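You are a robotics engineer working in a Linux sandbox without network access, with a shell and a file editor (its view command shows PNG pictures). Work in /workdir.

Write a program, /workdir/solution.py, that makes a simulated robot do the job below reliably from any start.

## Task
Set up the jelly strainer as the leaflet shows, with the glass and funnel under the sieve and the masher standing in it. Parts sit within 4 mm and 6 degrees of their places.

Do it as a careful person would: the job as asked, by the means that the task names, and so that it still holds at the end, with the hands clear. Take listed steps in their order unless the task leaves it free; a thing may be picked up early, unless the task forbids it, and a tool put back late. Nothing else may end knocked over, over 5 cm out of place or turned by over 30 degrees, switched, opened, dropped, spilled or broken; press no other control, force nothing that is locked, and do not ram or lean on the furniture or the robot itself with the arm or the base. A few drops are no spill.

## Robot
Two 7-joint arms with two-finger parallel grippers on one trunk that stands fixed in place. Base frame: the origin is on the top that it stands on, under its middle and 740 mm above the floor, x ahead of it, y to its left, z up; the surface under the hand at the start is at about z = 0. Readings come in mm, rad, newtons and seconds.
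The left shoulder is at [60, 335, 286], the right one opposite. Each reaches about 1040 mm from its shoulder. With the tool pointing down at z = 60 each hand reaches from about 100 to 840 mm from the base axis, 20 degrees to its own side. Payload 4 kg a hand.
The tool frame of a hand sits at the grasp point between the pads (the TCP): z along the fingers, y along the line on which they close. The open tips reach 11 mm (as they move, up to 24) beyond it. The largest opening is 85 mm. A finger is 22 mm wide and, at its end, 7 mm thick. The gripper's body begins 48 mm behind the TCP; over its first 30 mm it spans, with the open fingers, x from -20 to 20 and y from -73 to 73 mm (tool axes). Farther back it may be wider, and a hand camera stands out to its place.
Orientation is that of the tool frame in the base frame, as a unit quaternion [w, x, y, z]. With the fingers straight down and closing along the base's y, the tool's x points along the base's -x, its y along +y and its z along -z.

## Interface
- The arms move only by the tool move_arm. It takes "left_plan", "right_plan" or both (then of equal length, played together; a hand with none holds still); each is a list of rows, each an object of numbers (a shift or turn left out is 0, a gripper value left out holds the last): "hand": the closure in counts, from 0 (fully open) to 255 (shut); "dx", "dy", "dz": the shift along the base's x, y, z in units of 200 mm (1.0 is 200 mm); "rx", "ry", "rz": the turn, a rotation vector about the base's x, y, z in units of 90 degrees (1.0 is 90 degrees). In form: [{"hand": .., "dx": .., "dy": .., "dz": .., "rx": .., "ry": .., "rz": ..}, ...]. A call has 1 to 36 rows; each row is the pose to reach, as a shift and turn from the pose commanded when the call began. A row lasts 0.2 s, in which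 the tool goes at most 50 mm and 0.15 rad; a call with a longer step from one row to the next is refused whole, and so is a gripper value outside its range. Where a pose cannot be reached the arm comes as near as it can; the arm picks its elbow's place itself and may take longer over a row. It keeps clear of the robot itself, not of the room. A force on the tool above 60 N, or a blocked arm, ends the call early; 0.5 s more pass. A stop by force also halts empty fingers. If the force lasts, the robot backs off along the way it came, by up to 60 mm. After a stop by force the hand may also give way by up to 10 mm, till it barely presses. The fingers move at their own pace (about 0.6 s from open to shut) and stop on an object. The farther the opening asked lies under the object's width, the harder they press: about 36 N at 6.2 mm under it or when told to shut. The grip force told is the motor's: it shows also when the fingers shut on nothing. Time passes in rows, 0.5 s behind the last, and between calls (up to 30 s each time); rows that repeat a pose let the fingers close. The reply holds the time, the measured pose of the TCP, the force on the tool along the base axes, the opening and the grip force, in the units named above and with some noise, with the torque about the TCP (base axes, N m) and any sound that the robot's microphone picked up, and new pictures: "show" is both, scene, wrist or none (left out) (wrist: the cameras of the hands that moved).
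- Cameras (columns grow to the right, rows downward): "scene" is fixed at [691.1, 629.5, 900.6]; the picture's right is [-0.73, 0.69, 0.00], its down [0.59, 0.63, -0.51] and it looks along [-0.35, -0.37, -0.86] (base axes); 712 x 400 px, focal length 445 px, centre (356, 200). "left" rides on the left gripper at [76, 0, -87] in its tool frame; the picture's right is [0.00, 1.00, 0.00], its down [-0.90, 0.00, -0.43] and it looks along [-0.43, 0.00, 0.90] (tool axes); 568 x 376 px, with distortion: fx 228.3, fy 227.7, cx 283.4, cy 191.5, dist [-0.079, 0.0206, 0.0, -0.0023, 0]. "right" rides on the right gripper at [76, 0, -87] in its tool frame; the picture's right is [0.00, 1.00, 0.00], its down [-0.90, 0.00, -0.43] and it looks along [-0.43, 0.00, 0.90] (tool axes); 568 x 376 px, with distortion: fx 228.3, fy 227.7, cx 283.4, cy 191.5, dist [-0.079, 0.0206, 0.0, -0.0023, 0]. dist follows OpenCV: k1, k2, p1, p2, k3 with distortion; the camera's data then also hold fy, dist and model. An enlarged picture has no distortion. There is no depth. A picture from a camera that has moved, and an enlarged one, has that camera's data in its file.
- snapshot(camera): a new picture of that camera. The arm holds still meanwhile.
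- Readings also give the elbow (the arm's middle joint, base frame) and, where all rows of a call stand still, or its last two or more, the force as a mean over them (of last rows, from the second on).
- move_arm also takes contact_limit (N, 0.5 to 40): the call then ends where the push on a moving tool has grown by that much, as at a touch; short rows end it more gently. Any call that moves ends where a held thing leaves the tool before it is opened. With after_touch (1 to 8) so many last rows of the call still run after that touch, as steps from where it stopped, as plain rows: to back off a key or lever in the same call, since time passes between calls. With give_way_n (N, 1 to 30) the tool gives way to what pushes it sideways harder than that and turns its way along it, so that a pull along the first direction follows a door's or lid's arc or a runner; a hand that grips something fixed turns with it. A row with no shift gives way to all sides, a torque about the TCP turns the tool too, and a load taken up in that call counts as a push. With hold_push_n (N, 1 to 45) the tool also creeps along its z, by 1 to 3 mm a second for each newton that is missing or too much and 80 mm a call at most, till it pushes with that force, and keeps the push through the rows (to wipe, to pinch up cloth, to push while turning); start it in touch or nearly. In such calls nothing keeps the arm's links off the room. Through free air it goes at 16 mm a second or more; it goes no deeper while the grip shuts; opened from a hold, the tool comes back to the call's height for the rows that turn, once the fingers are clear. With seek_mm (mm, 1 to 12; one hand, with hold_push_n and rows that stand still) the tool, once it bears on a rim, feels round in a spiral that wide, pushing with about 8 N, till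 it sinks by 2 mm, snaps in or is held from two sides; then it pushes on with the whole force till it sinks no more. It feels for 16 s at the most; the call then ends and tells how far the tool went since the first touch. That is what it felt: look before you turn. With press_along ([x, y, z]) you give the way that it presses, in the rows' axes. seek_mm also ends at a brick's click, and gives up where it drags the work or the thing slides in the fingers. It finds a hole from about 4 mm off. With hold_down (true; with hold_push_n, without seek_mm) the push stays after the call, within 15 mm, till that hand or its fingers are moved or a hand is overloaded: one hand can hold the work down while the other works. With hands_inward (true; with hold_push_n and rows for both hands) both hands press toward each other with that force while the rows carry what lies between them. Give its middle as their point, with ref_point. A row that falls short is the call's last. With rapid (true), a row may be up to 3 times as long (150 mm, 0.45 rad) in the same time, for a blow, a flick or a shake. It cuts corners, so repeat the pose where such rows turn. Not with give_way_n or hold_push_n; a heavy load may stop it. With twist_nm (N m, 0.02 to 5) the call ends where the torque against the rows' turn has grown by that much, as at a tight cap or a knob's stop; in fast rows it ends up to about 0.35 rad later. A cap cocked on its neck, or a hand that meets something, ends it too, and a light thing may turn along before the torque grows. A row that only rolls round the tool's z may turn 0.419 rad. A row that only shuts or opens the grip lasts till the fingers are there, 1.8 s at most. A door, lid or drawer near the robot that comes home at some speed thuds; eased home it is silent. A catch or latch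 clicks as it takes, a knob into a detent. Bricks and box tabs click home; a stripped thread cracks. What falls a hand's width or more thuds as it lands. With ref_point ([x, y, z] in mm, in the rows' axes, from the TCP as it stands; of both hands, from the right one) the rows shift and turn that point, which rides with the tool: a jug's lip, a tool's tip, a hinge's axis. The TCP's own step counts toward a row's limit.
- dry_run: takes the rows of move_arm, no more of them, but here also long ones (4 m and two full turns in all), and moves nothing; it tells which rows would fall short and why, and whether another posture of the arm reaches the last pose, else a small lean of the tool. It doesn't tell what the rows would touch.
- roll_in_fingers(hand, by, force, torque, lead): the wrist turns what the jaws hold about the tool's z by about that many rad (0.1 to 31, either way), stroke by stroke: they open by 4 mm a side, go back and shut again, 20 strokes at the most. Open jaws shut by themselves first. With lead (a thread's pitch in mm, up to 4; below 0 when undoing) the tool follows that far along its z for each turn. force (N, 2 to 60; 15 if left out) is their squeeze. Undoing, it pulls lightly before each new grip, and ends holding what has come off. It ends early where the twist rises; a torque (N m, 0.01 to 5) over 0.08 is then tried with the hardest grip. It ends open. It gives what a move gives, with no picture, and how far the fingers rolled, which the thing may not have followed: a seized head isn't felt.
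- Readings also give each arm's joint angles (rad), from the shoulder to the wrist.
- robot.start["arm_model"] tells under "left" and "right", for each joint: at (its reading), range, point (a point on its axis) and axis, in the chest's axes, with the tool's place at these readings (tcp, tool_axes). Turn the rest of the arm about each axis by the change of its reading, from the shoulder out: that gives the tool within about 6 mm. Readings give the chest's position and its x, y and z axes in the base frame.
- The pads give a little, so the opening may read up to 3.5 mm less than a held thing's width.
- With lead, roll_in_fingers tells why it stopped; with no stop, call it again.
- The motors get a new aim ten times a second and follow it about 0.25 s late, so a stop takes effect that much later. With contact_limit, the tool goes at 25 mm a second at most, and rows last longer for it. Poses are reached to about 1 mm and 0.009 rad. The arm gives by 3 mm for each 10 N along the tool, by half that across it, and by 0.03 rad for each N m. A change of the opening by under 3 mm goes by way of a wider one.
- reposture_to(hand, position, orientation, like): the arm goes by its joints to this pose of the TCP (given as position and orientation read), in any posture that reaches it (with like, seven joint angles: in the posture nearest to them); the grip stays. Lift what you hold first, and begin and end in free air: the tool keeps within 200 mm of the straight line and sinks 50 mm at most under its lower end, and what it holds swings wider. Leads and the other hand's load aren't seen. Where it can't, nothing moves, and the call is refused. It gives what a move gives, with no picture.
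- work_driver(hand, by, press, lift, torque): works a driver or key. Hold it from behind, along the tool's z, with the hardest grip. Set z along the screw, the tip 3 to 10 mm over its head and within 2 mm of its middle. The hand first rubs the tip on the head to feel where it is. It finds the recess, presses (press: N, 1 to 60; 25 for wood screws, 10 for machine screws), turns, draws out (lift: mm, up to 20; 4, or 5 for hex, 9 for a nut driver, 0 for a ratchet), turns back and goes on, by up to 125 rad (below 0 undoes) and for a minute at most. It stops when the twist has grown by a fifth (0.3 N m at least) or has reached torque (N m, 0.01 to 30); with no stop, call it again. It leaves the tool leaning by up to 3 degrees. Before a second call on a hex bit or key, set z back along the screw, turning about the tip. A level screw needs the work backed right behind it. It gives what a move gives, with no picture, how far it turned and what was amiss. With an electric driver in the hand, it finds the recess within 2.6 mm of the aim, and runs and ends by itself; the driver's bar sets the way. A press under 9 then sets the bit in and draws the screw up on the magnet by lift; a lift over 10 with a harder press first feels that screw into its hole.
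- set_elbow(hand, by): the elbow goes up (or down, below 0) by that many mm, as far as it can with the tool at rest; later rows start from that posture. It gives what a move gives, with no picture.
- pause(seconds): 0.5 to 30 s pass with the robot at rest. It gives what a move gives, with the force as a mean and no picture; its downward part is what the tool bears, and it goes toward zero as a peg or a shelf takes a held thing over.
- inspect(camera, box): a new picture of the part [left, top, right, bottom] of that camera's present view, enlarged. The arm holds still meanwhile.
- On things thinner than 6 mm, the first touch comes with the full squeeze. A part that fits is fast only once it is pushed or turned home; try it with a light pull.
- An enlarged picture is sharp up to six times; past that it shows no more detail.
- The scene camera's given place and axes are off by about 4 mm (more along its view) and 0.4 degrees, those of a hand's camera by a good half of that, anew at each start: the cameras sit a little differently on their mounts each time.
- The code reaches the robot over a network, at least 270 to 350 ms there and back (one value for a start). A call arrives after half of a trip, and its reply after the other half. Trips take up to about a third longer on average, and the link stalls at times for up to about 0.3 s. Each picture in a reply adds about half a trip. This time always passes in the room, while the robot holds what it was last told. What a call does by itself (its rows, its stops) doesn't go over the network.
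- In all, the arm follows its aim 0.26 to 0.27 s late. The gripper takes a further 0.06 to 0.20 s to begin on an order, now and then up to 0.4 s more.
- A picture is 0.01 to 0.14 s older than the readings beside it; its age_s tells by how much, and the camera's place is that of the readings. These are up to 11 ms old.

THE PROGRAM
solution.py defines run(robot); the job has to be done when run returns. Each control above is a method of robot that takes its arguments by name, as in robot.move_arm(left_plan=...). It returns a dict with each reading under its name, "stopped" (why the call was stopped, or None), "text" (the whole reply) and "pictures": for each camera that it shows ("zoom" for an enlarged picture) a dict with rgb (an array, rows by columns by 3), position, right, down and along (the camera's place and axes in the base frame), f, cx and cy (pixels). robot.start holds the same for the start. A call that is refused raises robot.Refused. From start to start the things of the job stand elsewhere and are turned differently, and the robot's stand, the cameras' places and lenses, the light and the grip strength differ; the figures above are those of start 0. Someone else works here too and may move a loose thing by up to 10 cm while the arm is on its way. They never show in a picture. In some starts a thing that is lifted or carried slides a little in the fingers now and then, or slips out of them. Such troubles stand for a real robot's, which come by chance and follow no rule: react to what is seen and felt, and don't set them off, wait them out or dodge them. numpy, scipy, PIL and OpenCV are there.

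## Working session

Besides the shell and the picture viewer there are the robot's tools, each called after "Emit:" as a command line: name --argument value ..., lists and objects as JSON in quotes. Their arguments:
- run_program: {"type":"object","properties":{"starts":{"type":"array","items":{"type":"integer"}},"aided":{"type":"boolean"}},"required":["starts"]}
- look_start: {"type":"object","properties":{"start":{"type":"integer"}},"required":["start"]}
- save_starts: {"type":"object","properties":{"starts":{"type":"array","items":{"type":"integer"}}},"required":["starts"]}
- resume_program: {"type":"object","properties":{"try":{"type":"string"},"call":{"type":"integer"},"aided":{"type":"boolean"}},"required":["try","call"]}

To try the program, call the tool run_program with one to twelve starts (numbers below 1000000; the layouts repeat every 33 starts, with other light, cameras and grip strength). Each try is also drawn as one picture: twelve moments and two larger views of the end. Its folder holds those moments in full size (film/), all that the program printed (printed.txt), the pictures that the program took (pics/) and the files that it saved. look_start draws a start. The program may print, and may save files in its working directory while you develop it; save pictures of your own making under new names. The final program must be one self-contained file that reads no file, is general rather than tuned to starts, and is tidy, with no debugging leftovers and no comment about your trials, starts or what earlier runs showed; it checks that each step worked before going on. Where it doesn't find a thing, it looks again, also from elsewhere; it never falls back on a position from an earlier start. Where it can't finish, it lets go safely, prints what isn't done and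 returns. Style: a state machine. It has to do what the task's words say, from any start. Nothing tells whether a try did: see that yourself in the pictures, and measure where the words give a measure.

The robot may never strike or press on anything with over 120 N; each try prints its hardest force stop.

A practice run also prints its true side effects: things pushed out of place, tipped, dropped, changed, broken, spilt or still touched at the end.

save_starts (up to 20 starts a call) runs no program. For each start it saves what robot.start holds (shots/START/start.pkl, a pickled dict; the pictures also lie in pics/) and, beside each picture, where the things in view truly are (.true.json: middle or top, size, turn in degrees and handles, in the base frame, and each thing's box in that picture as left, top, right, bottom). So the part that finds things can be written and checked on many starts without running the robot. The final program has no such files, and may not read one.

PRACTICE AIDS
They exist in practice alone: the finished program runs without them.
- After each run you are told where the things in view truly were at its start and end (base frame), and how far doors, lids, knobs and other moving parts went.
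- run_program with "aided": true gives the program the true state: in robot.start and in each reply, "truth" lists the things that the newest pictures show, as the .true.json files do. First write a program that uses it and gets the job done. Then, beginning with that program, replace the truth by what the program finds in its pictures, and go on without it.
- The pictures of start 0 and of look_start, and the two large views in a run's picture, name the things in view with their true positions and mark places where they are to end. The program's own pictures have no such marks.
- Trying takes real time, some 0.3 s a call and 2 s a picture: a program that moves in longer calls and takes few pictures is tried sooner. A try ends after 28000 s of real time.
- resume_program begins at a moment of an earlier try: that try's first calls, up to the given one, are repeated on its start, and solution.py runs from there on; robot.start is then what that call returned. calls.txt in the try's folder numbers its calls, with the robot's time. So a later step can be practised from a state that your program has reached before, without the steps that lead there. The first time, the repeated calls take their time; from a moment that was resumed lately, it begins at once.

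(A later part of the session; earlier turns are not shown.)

```bash
cd /workdir; cat src/a_head.py src/b_view.py src/c_motion.py
```

```text
"""Sets up the jelly strainer in the leaflet's order: glass, funnel, legs, hoop, sieve, masher.

Parts are found by colour and measured by fitting their outlines to enlarged hand-camera
pictures. Every move is tried first on a model of the arms. Lengths are in mm, angles in rad.
A tool pose is (x, y, z, yaw, pitch, roll); all angles 0 is fingers down, camera looking ahead.
A part's pose is a 4 x 4 frame whose origin is the middle of its underside.
"""
from collections import defaultdict
from contextlib import suppress
from dataclasses import dataclass
from enum import Enum, auto
from functools import cached_property
from itertools import islice, product

import cv2
import numpy as np
from scipy.ndimage import grey_dilation
from scipy.optimize import least_squares
from scipy.spatial.transform import Rotation

UP = np.array([0.0, 0.0, 1.0])
FINGERS_DOWN = np.diag([-1.0, 1.0, -1.0])
DEG = np.pi / 180


class Setback(Exception):
    """A step did not go as it should."""


class Lost(Setback):
    """A thing is not where it was last seen."""


class Stuck(Setback):
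    """A part in the fingers could not be brought down to its seat."""


# ---------------------------------------------------------------- geometry

def unit(v):
    return v / np.maximum(np.linalg.norm(v, axis=-1, keepdims=True), 1e-9)


def wrap(angle, period=2 * np.pi):
    return (angle + period / 2) % period - period / 2


def heading(angle):
    angle = np.asarray(angle, float)
    return np.stack([np.cos(angle), np.sin(angle), np.zeros_like(angle)], -1)


def frame(origin=(0, 0, 0), axes=np.eye(3)):
    result = np.eye(4)
    result[:3, :3], result[:3, 3] = axes, origin
    return result


def upright(x, y, z=0.0, yaw=0.0):
    return frame((x, y, z), Rotation.from_rotvec(UP * yaw).as_matrix())


def place(pose, points):
    return np.asarray(points, float) @ pose[:3, :3].T + pose[:3, 3]


def yaw_of(pose):
    return np.arctan2(pose[1, 0] - pose[0, 1], pose[0, 0] + pose[1, 1])


def lean_of(pose):
    return np.arccos(np.clip(pose[2, 2], -1, 1))


def toppled(pose):
    return lean_of(pose) > 25 * DEG


def gap(a, b):
    """The level distance between the origins of two frames."""
    return np.linalg.norm(a[:2, 3] - b[:2, 3])


def tool_axes(poses):
    return Rotation.from_euler("ZYX", poses[..., 3:]).as_matrix() @ FINGERS_DOWN


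def tool_frame(pose):
    return frame(pose[:3], tool_axes(np.asarray(pose, float)))


def tool_pose(tool):
    return np.r_[tool[:3, 3], Rotation.from_matrix(tool[:3, :3] @ FINGERS_DOWN).as_euler("ZYX")]


def raised(pose, by):
    return pose + np.array([0, 0, by, 0, 0, 0.0])


# ---------------------------------------------------------------- pictures

def camera_frame(picture):
    axes = np.stack([picture["right"], picture["down"], picture["along"]], 1)
    return frame(picture["position"], Rotation.from_matrix(axes).as_matrix())


def table_grid(xs, ys):
    return np.stack(np.meshgrid(xs, ys, [0.0], indexing="ij"), -1)[:, :, 0]


def corners(xs, ys, zs):
    return np.array([(x, y, z) for x in xs for y in ys for z in zs], float)


def gripper_hulls(opening):
    """Convex pieces, in the tool frame, that cover what a hand's camera sees of its gripper."""
    tip, half = tip_reach(opening), opening / 2
    knuckle = corners((-14, 15), (half, half + 27), (tip - 60, tip - 36))
    finger = [corners((-11.3, 11.3), (half - 0.3, half + 7.8), (tip - 38, tip + 0.5)),
              np.r_[corners((-8, 8), (half + 10,), (tip - 3,)),
                    corners((-9, 9), (half + 5, half + 17), (tip - 38,))],
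              np.r_[knuckle, corners((-20, 20), (half / 4 + 4, 70), (-78, -62))]]
    palm = corners((-20, 38), (-42, 42), (-86, -70))
    return finger + [piece * (1, -1, 1) for piece in finger] + [palm]


class View:
    """A picture with the frame of its camera and, from a hand, that of the tool."""

    def __init__(self, picture, camera, tool=None, opening=None):
        self.picture, self.camera, self.tool, self.opening = picture, camera, tool, opening

    @property
    def yaw(self):
        return tool_pose(self.tool)[3]

    def project(self, points):
        local = (np.asarray(points, float) - self.camera[:3, 3]) @ self.camera[:3, :3]
        depth = np.maximum(local[..., 2], 1.0)
        x, y = np.clip(local[..., 0] / depth, -3, 3), np.clip(local[..., 1] / depth, -3, 3)
        lens = self.picture
        if "dist" in lens:
            k1, k2, p1, p2, k3 = lens["dist"]
            r2 = x * x + y * y
            gain = 1 + r2 * (k1 + r2 * (k2 + r2 * k3))
            x, y = (x * gain + 2 * p1 * x * y + p2 * (r2 + 2 * x * x),
                    y * gain + 2 * p2 * x * y + p1 * (r2 + 2 * y * y))
        return np.stack([lens["cx"] + lens["f"] * x, lens["cy"] + lens.get("fy", lens["f"]) * y], -1)

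    @cached_property
    def unhidden(self):
        """1 where the picture shows the room, 0 at its border and on the camera's own gripper."""
        mask = np.zeros(self.picture["rgb"].shape[:2], np.float32)
        mask[3:-3, 3:-3] = 1
        for hull in gripper_hulls(self.opening) if self.opening is not None else []:
            pixels = self.project(place(self.tool, hull)).round().astype(np.int32)
            cv2.fillConvexPoly(mask, cv2.convexHull(pixels), 0)
        return cv2.erode(mask, np.ones((5, 5), np.uint8))

    @cached_property
    def smooth(self):
        return cv2.GaussianBlur(self.picture["rgb"].astype(np.float32), (0, 0), 0.7) + 12

    @cached_property
    def glare(self):
        """For each colour channel: 1 where it is too bright to show anything."""
        return np.float32(cv2.blur(self.picture["rgb"], (5, 5)) > 243)

    @cached_property
    def colour(self):
        """Logarithmic redness, blueness and brightness: light and colour cast only shift them."""
        red, green, blue = np.log(self.smooth).transpose(2, 0, 1)
        return np.dstack([red - green, blue - green, (red + green + blue) / 3])

    @staticmethod
    def sample(image, pixels):
        """The image's values at a two-dimensional array of pixels."""
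        pixels = np.clip(pixels, -9, 9999).astype(np.float32)
        return cv2.remap(image, pixels[..., 0], pixels[..., 1], cv2.INTER_LINEAR,
                         borderMode=cv2.BORDER_REPLICATE)

    @cached_property
    def table_colour(self):
        """The commonest colour of the table top in front of the robot."""
        pixels = self.project(table_grid(np.arange(0, 560, 8), np.arange(-400, 560, 8)))
        colours = self.sample(self.colour, pixels)[self.sample(self.unhidden, pixels) > 0.5]
        likeness = np.linalg.norm(colours[::20, None, :2] - colours[::4, :2], axis=-1) < 0.04
        return np.median(colours[::4][likeness[likeness.sum(1).argmax()]], axis=0)


# ---------------------------------------------------------------- obstacles

class Rod:
    """A capsule round a line segment."""

    def __init__(self, start, end, radius):
        self.start, self.radius = np.array(start, float), radius
        self.span = np.array(end, float) - self.start

    def distance(self, points):
        offset = points - self.start
        share = np.clip(offset @ self.span / max(self.span @ self.span, 1e-6), 0, 1)
        return np.linalg.norm(offset - share[..., None] * self.span, axis=-1) - self.radius


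class Slab:
    """A box of the given half sizes, grown sideways by a radius: also a cylinder."""

    def __init__(self, pose, height, half=(0, 0), radius=0.0):
        self.inverse, self.height, self.half, self.radius = np.linalg.inv(pose), height, half, radius

    def distance(self, points):
        local = place(self.inverse, points)
        side = np.linalg.norm(np.maximum(abs(local[..., :2]) - self.half, 0), axis=-1) - self.radius
        over = abs(local[..., 2] - self.height / 2) - self.height / 2
        return np.hypot(np.maximum(side, 0), np.maximum(over, 0))


def clearance(obstacles, centres, radii):
    """The least distance from each set of balls to the obstacles."""
    least = np.full(centres.shape[:-2], 1000.0)
    for obstacle in obstacles:
        least = np.minimum(least, (obstacle.distance(centres) - radii).min(-1))
    return least


MAST = [Slab(frame(), 80, radius=48), Slab(upright(-22, 0), 108, half=(100, 33)),
        Rod((0, 0, 100), (-190, 0, 650), 25), Rod((-190, 0, 650), (-130, 0, 830), 75)]


# ---------------------------------------------------------------- the arms

FULL_OPENING = 85.0
UPPER_ARM, FOREARM, WRIST_TO_TCP = 420.8, 314.4, 309.5


def tip_reach(opening):
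    """How far the finger tips stand beyond the TCP."""
    return np.sqrt(57.0 ** 2 - (opening / 2 - 5.3) ** 2) - 32.5


def hand_balls(opening):
    """Balls (x, y, z, radius) in the tool frame that cover fingers, camera and wrist."""
    tip, half = tip_reach(opening), opening / 2
    balls = [(0, 0, -105, 44), (0, 0, -150, 46), (0, 0, -200, 48), (0, 0, -250, 52),
             (82, 0, -99, 32), (50, 0, -125, 25)]
    for side in (-1, 1):
        balls += [(x, side * (half + 4), tip - 7, 7) for x in (-5, 5)]
        balls += [(0, side * (half + 6), tip - 24, 12), (0, side * (half + 12), tip - 45, 19),
                  (0, side * (half / 2 + 29), -62, 25), (0, side * 42, -90, 24),
                  (55, side * 22, -165, 30)]
    return np.array(balls, float)


def load_balls(kind, held):
    return np.c_[place(held, kind.skin), np.full(len(kind.skin), 3.0)]


class Chain:
    """The kinematics of one arm, for many postures at once."""

    def __init__(self, model, chest):
        self.zero, self.limits = np.array(model["at"]), np.array(model["range"])
        self.points, self.tcp = place(chest, model["point"]), place(chest, model["tcp"])
        self.axes = unit(np.array(model["axis"]) @ chest[:3, :3].T)
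        self.tool = Rotation.from_matrix(chest[:3, :3] @ np.array(model["tool_axes"]).T).as_matrix()
        self.shoulder = np.r_[self.points[0, :2], self.points[1, 2]]
        self.sense = np.sign(self.axes[0, 2])
        self.skew = np.cross(np.eye(3), self.axes[:, None])

    def forward(self, joints):
        """The TCP, the tool's axes, and each joint's point and axis."""
        turn, shift = np.tile(np.eye(3), (len(joints), 1, 1)), np.zeros((len(joints), 3))
        points, axes = [], []
        for point, axis, skew, angle in zip(self.points, self.axes, self.skew, (joints - self.zero).T):
            points.append(turn @ point + shift)
            axes.append(turn @ axis)
            angle = angle[:, None, None]
            turn = turn @ (np.eye(3) + np.sin(angle) * skew + (1 - np.cos(angle)) * (skew @ skew))
            shift = points[-1] - turn @ point
        return turn @ self.tcp + shift, turn @ self.tool, np.stack(points, 1), np.stack(axes, 1)

    def converge(self, joints, poses, rounds):
        """Least joint steps to the poses, as the robot takes them, and the slack left there."""
        goal = tool_axes(poses)
        for _ in range(rounds):
            tcp, tool, points, axes = self.forward(joints)
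            error = np.c_[(poses[:, :3] - tcp) / 1000,
                          Rotation.from_matrix(goal @ tool.transpose(0, 2, 1)).as_rotvec()]
            slope = np.concatenate([np.cross(axes, tcp[:, None] - points) / 1000, axes], -1)
            normal = slope.transpose(0, 2, 1) @ slope + 2e-5 * np.eye(6)
            step = (slope @ np.linalg.solve(normal, error[..., None]))[..., 0]
            size = abs(step).max(1)
            joints = joints + step / np.maximum(size / 0.6, 1)[:, None]
        room = np.minimum(joints - self.limits[:, 0], self.limits[:, 1] - joints)
        room[:, [0, 2, 4, 6]] = (room[:, [0, 2, 4, 6]] + 0.05) / 3
        nimble = np.hypot(np.sin(joints[:, 1]), 0.6 * np.cos(joints[:, 2])) / 3 - 0.01
        slack = np.min([room.min(1), (joints[:, 3] - 0.3) / 2, nimble], axis=0)
        return joints, np.where(size < 0.05, slack, -1.0)

    def bearing(self, poses):
        return np.arctan2(poses[..., 1] - self.shoulder[1], poses[..., 0] - self.shoulder[0])

    def unwound(self, poses, twist=0.0):
        """The poses with their yaw counted so that the wrist's twist is nearest to the given one."""
        poses = np.array(poses, float)
        middle = self.bearing(poses) + np.pi + twist
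        poses[..., 3] = middle + wrap(poses[..., 3] - middle)
        return poses

    def posture(self, poses):
        """Joint angles with the elbow upright, and their slack."""
        wrist = poses[:, :3] - WRIST_TO_TCP * tool_axes(poses)[:, :, 2]
        bearing, offset = self.bearing(wrist), wrist - self.shoulder
        far = np.clip(np.linalg.norm(offset, axis=1), 200, 730)
        elbow = np.arccos((far ** 2 - UPPER_ARM ** 2 - FOREARM ** 2) / (2 * UPPER_ARM * FOREARM))
        lift = np.arccos(unit(offset)[:, 2]) - np.arcsin(FOREARM * np.sin(elbow) / far)
        bend = np.pi - lift - elbow + poses[:, 4] * np.cos(poses[:, 3] - bearing)
        none = np.zeros(len(poses))
        seed = np.c_[self.sense * bearing, lift, none, elbow, none, np.maximum(bend, 0.2),
                     self.sense * wrap(poses[:, 3] - bearing - np.pi)]
        return self.converge(seed, poses, 9)

    def follow(self, joints, paths):
        """The postures along each path of poses, and their slack."""
        joints, postures, slacks = np.tile(joints, (len(paths), 1)), [], []
        for poses in paths.transpose(1, 0, 2):
            joints, slack = self.converge(joints, poses, 3)
            postures.append(joints)
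            slacks.append(slack)
        return np.stack(postures, 1), np.stack(slacks, 1)

    def column(self):
        foot = self.shoulder * [1, 1, 0]
        return [Rod(foot, foot + 150 * UP, 53), Rod(self.shoulder - 60 * UP, self.shoulder, 68)]

    def rods(self, joints):
        """The whole arm as an obstacle."""
        tcp, tool, points, _ = (value[0] for value in self.forward(joints[None]))
        hand = frame(tcp, tool)
        return self.column() + [
            Rod(points[1], points[3], 68), Rod(points[3], points[5], 62), Rod(points[5], tcp, 55),
            Rod(*place(hand, [(0, -45, -60), (0, 45, -60)]), 35),
            Rod(*place(hand, [(75, 0, -99), (55, 0, -165)]), 48)]

    def room(self, joints, balls, obstacles):
        """The clearance of the arm and of balls that ride on the tool, for each posture."""
        tcp, tool, points, _ = self.forward(joints.reshape(-1, 7))
        carried = tcp[:, None] + balls[:, :3] @ tool.transpose(0, 2, 1)
        limbs = np.concatenate([np.linspace(points[:, 1], points[:, 3], 5, axis=1)[:, 2:4],
                                np.linspace(points[:, 3], points[:, 5], 5, axis=1)], 1)
        least = np.minimum(clearance(obstacles + self.column(), carried, balls[:, 3]),
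                           clearance(obstacles, limbs, 62))
        upper, offset = unit(points[:, 3] - points[:, 1])[:, None], carried - points[:, None, 1]
        along = np.clip((offset * upper).sum(-1, keepdims=True), 0, UPPER_ARM)
        own = np.linalg.norm(offset - along * upper, axis=-1) - balls[:, 3] - 50
        over_table = 2 * (carried[..., 2] - balls[:, 3] - 5)[:, balls[:, 3] > 20]
        return np.min([least, own.min(1), over_table.min(1)], axis=0).reshape(joints.shape[:-1])

    def strain(self, poses, rises, balls, obstacles):
        """How awkward each pose is at the worst of these heights over it; infinite if it won't do."""
        if not len(poses):
            return np.zeros(0)
        joints, slack = self.posture(np.concatenate([raised(poses, rise) for rise in rises]))
        room, reached = np.zeros(len(slack)), slack > 0.035
        if reached.any():
            room[reached] = self.room(joints[reached], balls, obstacles)
        cost = 2000 * np.maximum(0.16 - slack, 0) + 6 * np.maximum(30 - room, 0)
        return np.where(room > 3, cost, np.inf).reshape(len(rises), -1).max(0)

    def routes(self, start, goal, floor):
        """Ways up, across and down at several heights: straight, arched, or bowed round the column."""
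        share = np.linspace(0, 1, 25)[1:, None]
        hump, ends = np.sin(np.pi * share), np.array([start, goal])
        reach, bearing = np.linalg.norm(ends[:, :2] - self.shoulder[:2], axis=1), self.bearing(ends)
        for height, arch, bow in product(floor + np.array([0, 50, 110, 170, 260]), (0, 100), (None, 0, 80, -80)):
            first, last = (raised(end, max(height - end[2], 0)) for end in ends)
            across = first + share * (last - first)
            across[:, :3] += arch * hump * UP
            if bow is not None:
                radius = reach[0] + share * (reach[1] - reach[0]) + bow * hump
                arc = heading(bearing[0] + share[:, 0] * (bearing[1] - bearing[0]))
                across[:, :2] = (self.shoulder + radius * arc)[:, :2]
            yield np.r_[np.linspace(start, first, 5), across, np.linspace(last, goal, 5)[1:]]

    def route(self, joints, start, goal, balls, obstacles, floor, sink):
        """The best clear way to the goal after which the tool can still sink by so much, or None."""
        start = self.unwound(start, self.sense * joints[6])
        paths = np.array(list(self.routes(start, self.unwound(goal), floor)))
        postures, slack = self.follow(joints, paths)
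        room = self.room(postures, balls, obstacles)
        steps = np.linalg.norm(np.diff(paths[..., :3], axis=1), axis=-1)
        cost = (steps.sum(1) + ((steps + 5) * (np.maximum(45 - room[:, 1:], 0) / 14) ** 3).sum(1)
                + 5000 * np.maximum(0.1 - slack.min(1), 0) + 500 * (abs(postures[:, -1, 2]) > 1.5))
        cost[self.converge(postures[:, -1], raised(paths[:, -1], -sink), 4)[1] < 0.03] = np.inf
        at_ends = np.minimum(room[:, 0], np.maximum(room[:, -1], 5)) - 3
        cost += 1e5 * (room.min(1) < np.minimum(at_ends, 8))
        cost[room.min(1) < np.minimum(at_ends, 2)] = np.inf
        cost[slack.min(1) < np.clip(slack[:, 0] - 0.002, -0.1, 0.012)] = np.inf
        best = cost.argmin()
        return paths[best] if np.isfinite(cost[best]) else None


class Arm:
    """One arm with its gripper and camera."""

    def __init__(self, robot, side):
        start = robot.start
        chest = frame(start["chest position"], np.array(start["chest axes"]).T)
        self.robot, self.side = robot, side
        self.chain = Chain(start["arm_model"][side], chest)
        self.outward = np.sign(self.chain.shoulder[1])
        self.rests = np.array([(*(self.chain.shoulder + 230 * heading(bearing))[:2], 400, np.pi + bearing, 0, 0)
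                               for bearing in self.outward * np.array([0, 35, 70, 100, -30]) * DEG])
        self.load = self.held = None  # the kind of part in the fingers, and its frame in the tool's
        self.read(start)
        self.aim = self.tool
        self.lens = start["pictures"][side]
        self.told_mount = np.linalg.inv(self.tool) @ camera_frame(self.lens)
        self.mount, self.calibrated = self.told_mount, False

    def read(self, reply):
        w, x, y, z = reply[f"{self.side}_orientation"]
        self.tool = frame(reply[f"{self.side}_position"], Rotation.from_quat([x, y, z, w]).as_matrix())
        self.joints = np.array(reply[f"{self.side}_joint angles"])
        self.opening = reply[f"{self.side}_gripper_width"]
        self.force = np.array(reply.get(f"{self.side}_mean force", reply[f"{self.side}_contact_force"]))

    @property
    def pose(self):
        return tool_pose(self.tool)

    def balls(self):
        balls = hand_balls(self.opening)
        return np.r_[balls, load_balls(self.load, self.held)] if self.load else balls

    def play(self, tools, opening=None, **options):
        """Runs through tool frames, one to a row. Returns why it ended early, or None."""
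        for first in range(0, len(tools), 36):
            rows = []
            for tool in tools[first:first + 36]:
                shift = (tool[:3, 3] - self.aim[:3, 3]) / 200
                turn = Rotation.from_matrix(tool[:3, :3] @ self.aim[:3, :3].T).as_rotvec() / (np.pi / 2)
                rows.append(dict(zip(("dx", "dy", "dz", "rx", "ry", "rz"), np.r_[shift, turn].tolist())))
            if opening is not None:
                rows[0]["hand"] = int(np.clip(round(255 * (1 - opening / FULL_OPENING)), 0, 255))
            reply = self.robot.move_arm(**{f"{self.side}_plan": rows}, **options)
            self.read(reply)
            short = "out of reach" in reply["text"] or np.linalg.norm((tool - self.tool)[:3, 3]) > 25
            trouble = reply["stopped"] or (f"the {self.side} hand fell short" if short else None)
            self.aim = self.tool if trouble else tool
            if trouble:
                return trouble
        return None

    def glide(self, poses, pace=45.0, **options):
        """Moves smoothly through the poses at up to pace mm a row."""
        poses = np.vstack([tool_pose(self.aim), poses])
        poses[:, 3] = np.unwrap(poses[:, 3])
        steps = np.diff(poses, axis=0)
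        rows = np.maximum(np.linalg.norm(steps[:, :3], axis=1) / pace, abs(steps[:, 3:]).sum(1) / 0.14)
        marks = np.r_[0, np.cumsum(rows + 1e-9)]
        speeds = np.r_[0.5, np.ones(int(marks[-1])), 0.5]
        moments = np.cumsum(speeds) * marks[-1] / speeds.sum()
        samples = np.stack([np.interp(moments, marks, column) for column in poses.T], 1)
        return self.play([tool_frame(pose) for pose in samples], **options)

    def shift(self, change, **options):
        """Changes the commanded pose by so much."""
        return self.glide([tool_pose(self.aim) + np.r_[change, np.zeros(6 - len(change))]], **options)

    def settle(self, pose):
        """Corrects the commanded pose until the measured one is the wanted one."""
        for gain in (0.85, 0.7, 0.55):
            error = pose - self.pose
            error[3:] = wrap(error[3:])
            if np.linalg.norm(error * [1, 1, 0.5, 40, 40, 40]) < 0.75:
                break
            trouble = self.shift(gain * error, pace=4, contact_limit=6)
            if trouble:
                raise Setback(trouble)

    def feel_down(self):
        """Feels round for the opening on whose rim the load bears. Returns how far it has sunk."""
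        height = self.pose[2]
        self.play([self.aim] * 2, seek_mm=3, hold_push_n=6, press_along=[0, 0, -1])
        self.aim = self.tool
        return height - self.pose[2]

    def set_opening(self, opening):
        return self.play([self.aim] * 2, opening)

    def rest(self):
        """Lets the arm come to rest, and reads it."""
        self.read(self.robot.pause(seconds=0.5))

    def raise_elbow(self, balls, obstacles):
        """Brings a leaning elbow upright, if there is room for it."""
        joints, slack = self.chain.posture(self.pose[None])
        now, upright_elbow = self.chain.forward(np.r_[self.joints[None], joints])[2][:, 3]
        leaning = np.linalg.norm(upright_elbow - now) > 70 and upright_elbow[2] > now[2] + 2
        possible = abs(self.joints[2]) < 1.5 and slack[0] > 0
        if leaning and possible and self.chain.room(joints, balls, obstacles)[0] > 10:
            self.read(self.robot.set_elbow(hand=self.side, by=float(upright_elbow[2] - now[2] + 5)))

    def swing(self, goals, balls, obstacles):
        """Goes by the joints into the plainest posture at the first goal to which there is a way."""
        for goal, joints, slack in zip(goals, *self.chain.posture(goals)):
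            if abs(joints - self.joints).max() < 0.3:
                return
            if slack > 0 and self.chain.room(np.linspace(self.joints, joints, 30), balls, obstacles).min() > 25:
                x, y, z, w = Rotation.from_matrix(tool_axes(goal)).as_quat().tolist()
                with suppress(self.robot.Refused):
                    self.read(self.robot.reposture_to(hand=self.side, position=goal[:3].tolist(),
                                                      orientation=[w, x, y, z], like=joints.tolist()))
                    self.aim = self.tool
                    return

    def view(self, picture):
        tool = camera_frame(picture) @ np.linalg.inv(self.told_mount)
        return View(picture, tool @ self.mount, tool, self.opening)

    def look(self, points=None):
        """A new picture: the whole view, or enlarged on the given points."""
        if points is None:
            return self.view(self.robot.snapshot(camera=self.side)["pictures"][self.side])
        size = np.array(self.lens["rgb"].shape[1::-1])
        pixels = View(self.lens, self.tool @ self.mount).project(points)
        low, high = np.clip(pixels.min(0), 0, size - 60), np.clip(pixels.max(0), 60, size)
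        half = np.maximum(high - low, 60) / 2
        middle = np.clip((low + high) / 2, half, size - half)
        box = [int(edge) for edge in np.r_[middle - half, middle + half]]
        return self.view(self.robot.inspect(camera=self.side, box=box)["pictures"]["zoom"])
```

```bash
cd /workdir; cat src/g_bench.py src/h_plan.py
```

```text
# ---------------------------------------------------------------- the leaflet's steps

STEEPEST = 58 * DEG  # the tool's greatest tilt from straight down
PLAY = 1.2           # of the funnel, the sieve and the masher in the parts that bear them


@dataclass(frozen=True, eq=False)
class Grip:
    """Where the pads take a part."""
    heights: tuple       # on the part, the best first
    widths: tuple        # between which the opening reads while they hold it
    opening: float       # on the way there and away
    beyond: float = 0.0  # how far beyond the TCP they touch
    radius: float = 0.0  # of the rim that they pinch; 0 if they span the part

    def frames(self, part):
        """The frames, in the part's own, that the tool may have."""
        tilts = np.array([12, 24, 34] + [45, 56, 73, 90, 107, 124, 135] * int(toppled(part))) * DEG
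        sides = (90 * DEG, -90 * DEG) if self.radius else (90 * DEG,)
        for height, tilt, side in product(self.heights, np.r_[0, tilts, -tilts], sides):
            height += 7 * abs(np.sin(tilt)) * bool(self.radius) * np.sign(np.cos(tilt))
            yield tool_frame([-self.radius, 0, height, side, tilt, 0]) @ frame(-self.beyond * UP)

    def takes(self, kind, part, hold):
        """The tool's poses for this frame that close on a level line and keep off the ground."""
        skin, poses = place(part, kind.skin), []
        for tool in (pose @ hold for pose in alike(kind, part)):
            if -tool[2, 2] > np.cos(STEEPEST) and abs(tool[2, 1]) < 0.22:
                apart = np.linalg.norm(skin[:, :2] - place(tool, self.beyond * UP)[:2], axis=1)
                ground = skin[apart < kind.radius + 20, 2].min()
                half = self.widths[0] / 2 + 8
                tips = place(tool, corners((-11, 11), (-half, half), (tip_reach(np.mean(self.widths)),)))
                poses.append(raised(tool_pose(tool), max(ground * (ground > 4) + 1.2 - tips[:, 2].min(), 0)))
        return np.reshape(poses, (-1, 6))


GRIPS = {  # for a part that stands; then, if they differ, for one on its side and one upside down
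    GLASS: (Grip((50,), (44, 59), 80), Grip((42, 56, 20), (44, 59), 68, 11)),
    FUNNEL: (Grip((41,), (72, 83), 85, -10), Grip((41,), (72, 83), 85), Grip((7,), (35, 55), 68, 11)),
    LEG: (Grip((160,), (6, 15), 36), Grip((105, 135, 165, 60), (6, 15), 24, 15)),
    HOOP: (Grip((9.5,), (3, 12), 28, 17, 52.5),),
    SIEVE: (Grip((79.5,), (2, 10), 22, 19, 46.5),) * 2 + (Grip((8,), (48, 68), 80, 8),),
    MASHER: (Grip((108,), (18, 33), 55), Grip((78, 66, 92), (18, 33), 40, 10)),
}


def grip_for(kind, part):
    return GRIPS[kind][:1 + int(toppled(part)) + int(lean_of(part) > 150 * DEG)][-1]


@dataclass(frozen=True, eq=False)
class Step:
    kind: Kind
    seat: np.ndarray     # where its underside belongs, in the foot's frame
    depth: float         # how far it goes in
    inside: Kind = None  # the part on which it is centred

    @property
    def lift(self):
        """How far the part has to rise to come free."""
        return 48 if self.kind is LEG else 20


GLASS_SEAT = FOOT_PLATE * UP
FUNNEL_SEAT = GLASS_SEAT + (GLASS.height - FUNNEL_LEDGE) * UP
HOOP_SEAT = (FOOT_PLATE + LEG_SHOULDER) * UP
SIEVE_SEAT = HOOP_SEAT + (HOOP.height - SIEVE_FLANGE) * UP
STEPS = [
    Step(GLASS, GLASS_SEAT, SOCKET_TOP - FOOT_PLATE),
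    Step(FUNNEL, FUNNEL_SEAT, FUNNEL_LEDGE, GLASS),
    *(Step(LEG, socket + FOOT_PLATE * UP, SOCKET_TOP - FOOT_PLATE) for socket in TRIPOD),
    Step(HOOP, HOOP_SEAT, LEG.height - LEG_SHOULDER),
    Step(SIEVE, SIEVE_SEAT, SIEVE_FLANGE + 4, HOOP),
    Step(MASHER, SIEVE_SEAT + SIEVE_FLOOR * UP, SIEVE.height - SIEVE_FLOOR, SIEVE),
]


def alike(kind, pose):
    """The poses in which a thing of this kind looks as it does in the given one."""
    if toppled(pose) and not kind.period:  # begin with its y axis level
        pose = pose @ upright(0, 0, 0, np.arctan2(pose[2, 1], pose[2, 0]))
    return [pose @ upright(0, 0, 0, turn) for turn in np.arange(0, 2 * np.pi - 0.01, kind.period or 15 * DEG)]


@dataclass(frozen=True, eq=False)
class Seat:
    """A place in which a part is to stand."""
    kind: Kind
    pose: np.ndarray
    depth: float

    def puttings(self, tool, held):
        """The tool's poses that would put the held part there."""
        pose = self.pose if self.kind.period else upright(*self.pose[:3, 3], yaw_of(tool @ held))
        tools = [one @ np.linalg.inv(held) for one in alike(self.kind, pose)]
        return np.reshape([tool_pose(one) for one in tools if -one[2, 2] > np.cos(STEEPEST + 0.2)], (-1, 6))


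class Bed(Seat):
    """A bare place on which a part is to be laid on its side, with its top toward the frame's x."""

    def puttings(self, tool, held):
        def miss(pitch):
            part = tool_frame([0, 0, 0, 0, pitch, 0]) @ held
            return abs(lean_of(part) - (self.kind.lying or 48 * DEG)) + 0.05 * abs(pitch)

        best, poses = min(np.linspace(-STEEPEST, STEEPEST, 59), key=miss), []
        for pitch in {best, np.clip(best, -46 * DEG, 46 * DEG)}:
            tool = tool_frame([0, 0, 0, 0, pitch, 0])
            tool = np.linalg.inv(ground_under(self.kind, tool @ held)) @ tool
            poses += [tool_pose(self.pose @ upright(0, 0, 0, turn * DEG) @ tool)
                      for turn in (0, 8, -8) if miss(pitch) < 24 * DEG]
        return np.reshape(poses, (-1, 6))


def ground_under(kind, part):
    """The level frame on which a toppled part lies, with x toward its top."""
    x, y, _ = place(part, kind.middle)
    return upright(x, y, place(part, kind.skin)[:, 2].min(), np.arctan2(part[1, 2], part[0, 2]))


class Bench:
    """What is known of the things on the table."""

    def __init__(self):
        self.poses = {}                       # of the things that stand by themselves, by kind
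        self.doubted = defaultdict(list)      # where a closer look did not show a kind
        self.upset = {}                       # the kinds that may have fallen, and where to look first
        self.stocked = list(BLOCK_HOLES)      # the holes of the block that hold a leg
        self.chosen = None                    # the hole of the leg that is being fetched
        self.built = {}                       # for each step done, its part's place in the foot's frame
        self.clutter, self.walls, self.bare = [], [], None

    def sought(self):
        """The kinds to look for: the plainest first, and last those that may have fallen."""
        loose = {step.kind for step in STEPS if step not in self.built} - {LEG}
        kinds = [kind for kind in (FOOT, HOOP, FUNNEL, BLOCK, SIEVE, GLASS, MASHER, LEG, LEAFLET)
                 if kind in {FOOT, BLOCK, LEAFLET, *loose, *self.upset}]
        return sorted(kinds, key=lambda kind: kind in self.upset)

    def doubt(self, kind):
        """Notes that a thing was not found as it was expected."""
        if kind in self.poses:
            self.doubted[kind].append(self.poses[kind])
        if kind not in (FOOT, BLOCK, LEG):
            self.upset.setdefault(kind, [])

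    def take_stock(self, survey, columns, in_hand):
        """Finds everything anew. Returns the kinds that are missing."""
        if LEG not in self.upset and self.poses.pop(LEG, None) is not None:
            self.stocked.append(self.chosen)
        taken = MAST[:1] + columns
        self.bare = np.minimum(survey.bare, clearance(taken, TABLE[:, :, None], 30))
        quinces = [Slab(pose, QUINCE.height, radius=QUINCE.radius)
                   for pose, colour in survey.candidates(QUINCE, taken, 4) if colour > 0.4]
        taken, missing = taken + quinces, []
        for kind in self.sought():
            if kind is in_hand:
                continue
            known = [self.poses[kind]] if kind in self.poses else []
            pose = survey.find(kind, taken, known, self.doubted[kind], self.upset.get(kind), self.fixtures())
            if pose is not None:
                self.note(kind, pose)
                taken = taken + self.solids(kind)
            elif kind is not LEAFLET and (kind is not BLOCK or self.stocked):
                missing.append(kind)
        self.clutter = quinces + list(survey.clutter(taken))
        return missing

    def note_walls(self, survey):
        """Notes the walls at the sides, with room for cupboards. They lie well beyond the work."""
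        self.walls = []
        for outward in (1, -1):
            beyond = [outward * pose[1, 3] + 250 for kind, pose in self.poses.items() if kind not in self.upset]
            distance = max(survey.wall(outward), *beyond, 0)
            if np.isfinite(distance):
                self.walls += [Slab(upright(0, outward * (distance + 200)), 2000, (2000, 200)),
                               Slab(upright(0, outward * distance, 600), 1400, (2000, 130))]

    def note(self, kind, pose):
        """Notes a roughly measured pose. The foot and the block keep the order of their holes."""
        known = self.poses.get(kind)
        if kind in (FOOT, BLOCK) and known is not None:
            pose = min(alike(kind, pose), key=lambda one: abs(wrap(yaw_of(one) - yaw_of(known))))
            if kind is FOOT and abs(place(pose, TRIPOD) - place(known, TRIPOD)).max() < 3:
                return
        self.poses[kind] = pose

    def solids(self, kind):
        pose = self.poses[kind]
        if kind is LEAFLET:
            slope = Rotation.from_rotvec((-np.arctan2(*(SHEET[2] - SHEET[1])[1:]), 0, 0)).as_matrix()
            return [Slab(pose @ frame((0, SHEET[0, 1], 0), slope), 305, (225, 6)),
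                    Slab(pose @ upright(0, 70), kind.height, (225, 30))]
        if kind is BLOCK:
            return [Slab(pose, kind.height, (80, 35))] + [
                Slab(pose @ frame(hole), LEG.height, radius=LEG.radius) for hole in self.stocked]
        if kind is FOOT:
            return ([Slab(pose, FOOT_PLATE, radius=kind.radius)]
                    + [Slab(pose @ frame(socket), SOCKET_TOP, radius=12) for socket in TRIPOD]
                    + [Slab(pose @ frame(at), step.kind.height, radius=min(step.kind.radius, 56))
                       for step, at in self.built.items()])
        if kind is HOOP:
            return [Slab(pose @ frame(piece.at), piece.z.max(), radius=piece.r.max()) for piece in kind.pieces]
        return [Slab(pose, kind.height, radius=kind.radius)]

    def obstacles(self, but=None):
        return MAST + self.walls + self.clutter + [
            solid for kind in self.poses if kind is not but for solid in self.solids(kind)]

    def built_pieces(self, but=None):
        return [piece.shifted(at) for step, at in self.built.items() if step is not but
                for piece in step.kind.pieces]

    def fixtures(self, but=None):
        """The stand and the leg block as they are now: their pieces, and their poses."""
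        pieces = {FOOT: FOOT.pieces + self.built_pieces(but),
                  BLOCK: BLOCK.pieces + [LEG.pieces[0].shifted(hole) for hole in self.stocked]}
        return [(pieces[kind], self.poses[kind]) for kind in pieces if kind in self.poses]

    def next_part(self, kind):
        """The pose of the part to be taken; of legs, the one in the block nearest to the foot."""
        if kind is LEG and self.stocked and LEG not in self.poses and LEG not in self.upset:
            self.stocked.sort(key=lambda hole: gap(self.poses[BLOCK] @ frame(hole), self.poses[FOOT]))
            self.chosen = self.stocked.pop(0)
            self.poses[LEG] = self.poses[BLOCK] @ frame(self.chosen)
        if kind not in self.poses:
            self.upset.setdefault(kind, [])
            raise Lost(f"the {kind.name} has not been found")
        return self.poses[kind]

    def seat(self, step):
        """Where a step's part goes: as near to its place as its play in the part under it allows."""
        centre = next((at for done, at in self.built.items() if done.kind is step.inside), step.seat)
        aside = (centre - step.seat) * (1, 1, 0)
        aside = unit(aside) * max(np.linalg.norm(aside) - PLAY, 0)
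        return Seat(step.kind, self.poses[FOOT] @ frame(step.seat + aside), step.depth)

    def offset(self, step, part):
        """How far the middle of a step's part is from its place, in the foot's frame."""
        return place(np.linalg.inv(self.poses[FOOT]) @ part, step.kind.middle) - step.kind.middle - step.seat

    def sits_right(self, step, part, within=3.2):
        return np.linalg.norm(self.offset(step, part)) < within and lean_of(part) < 5 * DEG

    def tick_off(self, step, part):
        self.built[step] = step.seat + self.offset(step, part) * (1, 1, 0)
        for notes in (self.poses, self.upset, self.doubted):
            notes.pop(step.kind, None)

    def reopen(self, step):
        """Notes that a step's part was not seen to sit right."""
        self.built.pop(step, None)
        self.upset[step.kind] = [self.seat(step).pose]

    def ways_out(self, kind, obstacles):
        """The free ways to push a part: where the finger tips begin, their stroke, and the room at its end."""
        part = self.poses[kind]
        middle, axis = place(part, kind.middle), place(part, np.linspace(0 * UP, kind.height * UP, 7))
        for way, length in product(ring(1, 0, 24), (60, 110)):
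            room = clearance(obstacles, axis + np.linspace(0, length, 9)[:, None, None] * way, 0)
            on_table = self.bare[peak(-np.linalg.norm(TABLE - middle - length * way, axis=-1))] > 10
            if on_table and room.min() > min(room[0], kind.radius) - 3:
                behind = 24 + ((middle - place(part, kind.skin)) @ way).max()
                start = np.r_[(middle - behind * way)[:2], min(middle[2], 10)]
                yield start, (behind - kind.radius / 2 + length) * way, min(room[-1] - kind.radius, 70)

    def clearings(self, kind, points):
        """The roomiest place about each of the points, each apart from the others."""
        room = np.minimum(self.bare + 20, clearance(self.obstacles(but=kind), TABLE[:, :, None], 0))
        for point in points:
            merit = np.minimum(room, 170) - 0.25 * np.linalg.norm(TABLE - point, axis=-1)
            merit[room < max(kind.radius, kind.height / 2)] = -np.inf
            if np.isfinite(merit.max()):
                spot = TABLE[peak(merit)]
                room[np.linalg.norm(TABLE - spot, axis=-1) < 130] = 0
                yield frame(spot)


# ---------------------------------------------------------------- planning for both arms

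CARRY_HEIGHT = 130.0  # of the finger tips or the load over the table
HOVER = 28.0          # of a part over what it goes into
STALE = 5000.0        # the cost of a grip that has been tried before


class Team:
    """The two arms at the bench: where they can go, and how."""

    def __init__(self, robot, bench):
        self.bench, self.arms = bench, [Arm(robot, side) for side in ("left", "right")]
        self.free = []                  # the arms that may move
        self.tried = defaultdict(list)  # the grips planned so far, by arm and step

    @property
    def ready(self):
        return [arm for arm in self.free if arm.calibrated]

    def enlist(self, views):
        """Frees the arms that the views show to be far enough from the walls."""
        self.bench.note_walls(Survey(views))
        self.free = [arm for arm in self.arms
                     if arm in self.free or clearance(self.bench.walls, arm.chain.shoulder[None], 0) > 210]

    def other(self, arm):
        return self.arms[arm is self.arms[0]]

    def obstacles(self, arm):
        other = self.other(arm)
        return self.bench.obstacles() + other.chain.rods(other.joints)

    def surroundings(self, arm, kind, work):
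        """The obstacles other than this kind of part, once the other arm is parked away from the work."""
        other = self.other(arm)
        rests = self.rests(other, work)
        parked = other.chain.posture(rests)[0][0] if len(rests) else other.joints
        return self.bench.obstacles(but=kind) + other.chain.rods(parked)

    @staticmethod
    def way(arm, joints, start, goals, balls, obstacles, sink=0.0):
        """The number of the first goal that has a clear way, and that way; or None."""
        for number, goal in enumerate(goals):
            poses = arm.chain.route(joints, start, goal, balls, obstacles, balls[:, 2].max() + CARRY_HEIGHT, sink)
            if poses is not None:
                return number, poses
        return None

    def travel(self, arm, goals, sink=0.0, detour=True):
        """Goes to the first of the goals that has a clear way, and returns its number.

        If none has, it goes by way of a resting pose, where it takes a plainer posture.
        """
        balls, obstacles = arm.balls(), self.obstacles(arm)
        arm.raise_elbow(balls, obstacles)
        found = self.way(arm, arm.joints, arm.pose, goals, balls, obstacles, sink)
        rests = self.rests(arm, [frame(goals[0][:3])]) if not found and detour and len(goals) else []
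        if len(rests):
            self.travel(arm, [*rests, raised(arm.pose, 120), raised(arm.pose, 60)], detour=False)
            arm.swing(cheapest(rests, np.linalg.norm((rests - arm.pose)[:, :3], axis=1), 5), balls, obstacles)
            return self.travel(arm, goals, sink, detour=False)
        trouble = arm.glide(found[1]) if found else f"the {arm.side} arm has no clear way"
        if trouble:
            raise Setback(trouble)
        arm.raise_elbow(balls, obstacles)
        return found[0]

    def rests(self, arm, work):
        """The arm's resting poses: first those that keep well away from the places of work."""
        rests = arm.rests[np.isfinite(arm.chain.strain(arm.rests, [0], arm.balls(), self.bench.walls))]
        away = np.min([np.linalg.norm(rests[:, :2] - pose[:2, 3], axis=1) for pose in work], axis=0)
        return rests[np.argsort(-np.minimum(away, 320), kind="stable")] if arm in self.free else rests[:0]

    def park(self, arm, work):
        rests = self.rests(arm, work)
        if len(rests) and np.linalg.norm(rests[0, :3] - arm.pose[:3]) > 10:
            self.travel(arm, rests)

    def face(self, arm, point, before_camera, shunned, pitch=12 * DEG):
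        """Brings the point to that place before the camera, if it can, with a yaw far from the shunned ones."""
        poses = attitudes(pitch + np.array([-22, -7, 8, 23]) * DEG)
        poses[:, :3] = point - tool_axes(poses) @ place(arm.mount, before_camera)
        cost = arm.chain.strain(poses, [-15, 0], arm.balls(), self.obstacles(arm)) + 100 * abs(poses[:, 4] - pitch)
        for yaw in shunned:
            cost += 200 * np.exp(-wrap(poses[:, 3] - yaw) ** 2 / 3 * len(shunned))
        goals = cheapest(poses, cost, 6)
        if len(goals):
            self.travel(arm, goals)
            arm.rest()
        return len(goals) > 0

    @staticmethod
    def hovers(arm, starts, seat, held, balls, obstacles):
        """The tool's poses with the part over its seat, and what each costs from each of the starts."""
        poses = arm.chain.unwound(seat.puttings(tool_frame(starts[0]), held))
        rises = [0, max(seat.depth + HOVER, CARRY_HEIGHT - seat.pose[2, 3])]
        strain = arm.chain.strain(poses, rises, balls, obstacles)
        twist = abs(arm.chain.unwound(starts)[:, 3, None] - poses[:, 3])
        return raised(poses, seat.depth + HOVER), strain + 20 * twist + tilting(poses)

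    def picks(self, arm, step, part, seat):
        """The cost of taking the part to a seat with this arm, and the best frames to grip it in."""
        obstacles, grip = self.surroundings(arm, step.kind, [part, seat.pose]), grip_for(step.kind, part)
        balls, takes, costs = hand_balls(grip.opening), np.zeros((0, 6)), np.zeros(0)
        for number, hold in enumerate(grip.frames(part)):
            poses = grip.takes(step.kind, part, hold)
            taking = arm.chain.strain(poses, [0, 70, CARRY_HEIGHT], balls, obstacles) + tilting(poses)
            if np.isfinite(taking).any():
                putting = self.hovers(arm, poses, seat, np.linalg.inv(hold), balls, obstacles)[1]
                takes = np.r_[takes, poses]
                costs = np.r_[costs, taking + putting.min(1, initial=np.inf) + 3 * number]
        for pose in self.tried[arm, step]:
            apart = np.c_[(takes - pose)[:, :3], 60 * wrap(takes - pose)[:, 3:]]
            costs += STALE * (np.linalg.norm(apart, axis=1) < 25)
        good = []
        for number in cheapest(np.arange(len(takes)), costs, 12):
            held, start = np.linalg.inv(tool_frame(takes[number])) @ part, raised(takes[[number]], step.lift)
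            hovers, strains = self.hovers(arm, start, seat, held, balls, obstacles)
            loaded = np.r_[balls, load_balls(step.kind, held)] + (0, 0, 0, 6)
            joints = arm.chain.posture(start)[0][0]
            if self.way(arm, joints, start[0], cheapest(hovers, strains[0], 3), loaded, obstacles):
                good.append(number)
            if len(good) == 3:
                break
        stretch = 0.4 * max(gap(part, frame(arm.chain.shoulder)) - 450, 0)
        return costs[good].min(initial=np.inf) + stretch, [tool_frame(pose) for pose in takes[good]]

    def spare_seats(self, kind):
        """Where a part may be stood up or laid down for a new grip, the best first."""
        points = [(380, aside * arm.outward, 0) for aside in (100, 300) for arm in self.ready]
        spots = list(self.bench.clearings(kind, points))
        return [Seat(kind, spot, 0) for spot in spots if kind is not LEG] + [
            Bed(kind, spot @ upright(0, 0, 0, turn * DEG), 0)
            for turn, spot in product((90, -90, 45, -45, 135, -135, 0, 180), spots)]

    def leads_on(self, step, bed):
        """Whether a part that lies on the bed can be set upright from there."""
        lying = bed.pose @ step.kind.resting(step.kind.lying)
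        seat = self.bench.seat(step) if step.kind is LEG else Seat(step.kind, bed.pose, 0)
        return any(self.picks(arm, step, lying, seat)[1] for arm in self.ready)

    def assign(self, step, part, favourite):
        """The best arm for a part, its frames to grip it in, and where it is to take it; or None."""
        makeshift = None
        for seat in [self.bench.seat(step)] + (self.spare_seats(step.kind) if toppled(part) else []):
            options = [(*self.picks(arm, step, part, seat), arm) for arm in self.ready]
            if any(option[1] for option in options):
                cost, tools, arm = min(options, key=lambda option: option[0] + 40 * (option[2] is not favourite))
                if cost < STALE and (not isinstance(seat, Bed) or self.leads_on(step, seat)):
                    return arm, tools, seat
                makeshift = makeshift or (arm, tools, seat)
        return makeshift

    def shove(self, kind):
        """The arm, the first pose and the stroke of shut fingers that best push a part free; or None."""
        balls, best, least = hand_balls(0), None, np.inf
        hands = attitudes(np.array([0, 20, -20, 36, -36, 50, -50]) * DEG)
        hands[:, :3] = -tip_reach(0) * tool_axes(hands)[:, :, 2] + 9 * abs(np.sin(hands[:, 4, None])) * UP
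        for arm in self.ready:
            obstacles = self.surroundings(arm, kind, [self.bench.poses[kind]])
            for start, stroke, room in self.bench.ways_out(kind, obstacles + arm.chain.column()):
                poses = hands + np.r_[start, 0, 0, 0]
                costs = arm.chain.strain(poses, [0, 40, CARRY_HEIGHT], balls, obstacles + self.bench.solids(kind))
                poses, costs = poses[costs < np.inf], costs[costs < np.inf]
                costs += tilting(poses) - 12 * room + np.max(
                    [arm.chain.strain(poses + share * np.r_[stroke, 0, 0, 0], [0, CARRY_HEIGHT], balls, obstacles)
                     for share in (0.3, 0.65, 1)], axis=0)
                if costs.min(initial=np.inf) < least:
                    best, least = (arm, poses[costs.argmin()], stroke), costs.min()
        return best


def attitudes(pitches):
    """Tool poses at the origin with these pitches, turned every way."""
    return np.array([(0, 0, 0, yaw * DEG, pitch, 0) for yaw, pitch in product(range(0, 360, 20), pitches)])


def tilting(poses):
    return 150 * abs(poses[:, 4]) + 450 * poses[:, 4] ** 2


def cheapest(things, costs, count):
    order = np.argsort(costs)[:count]
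    return things[order[np.isfinite(costs[order])]]
```

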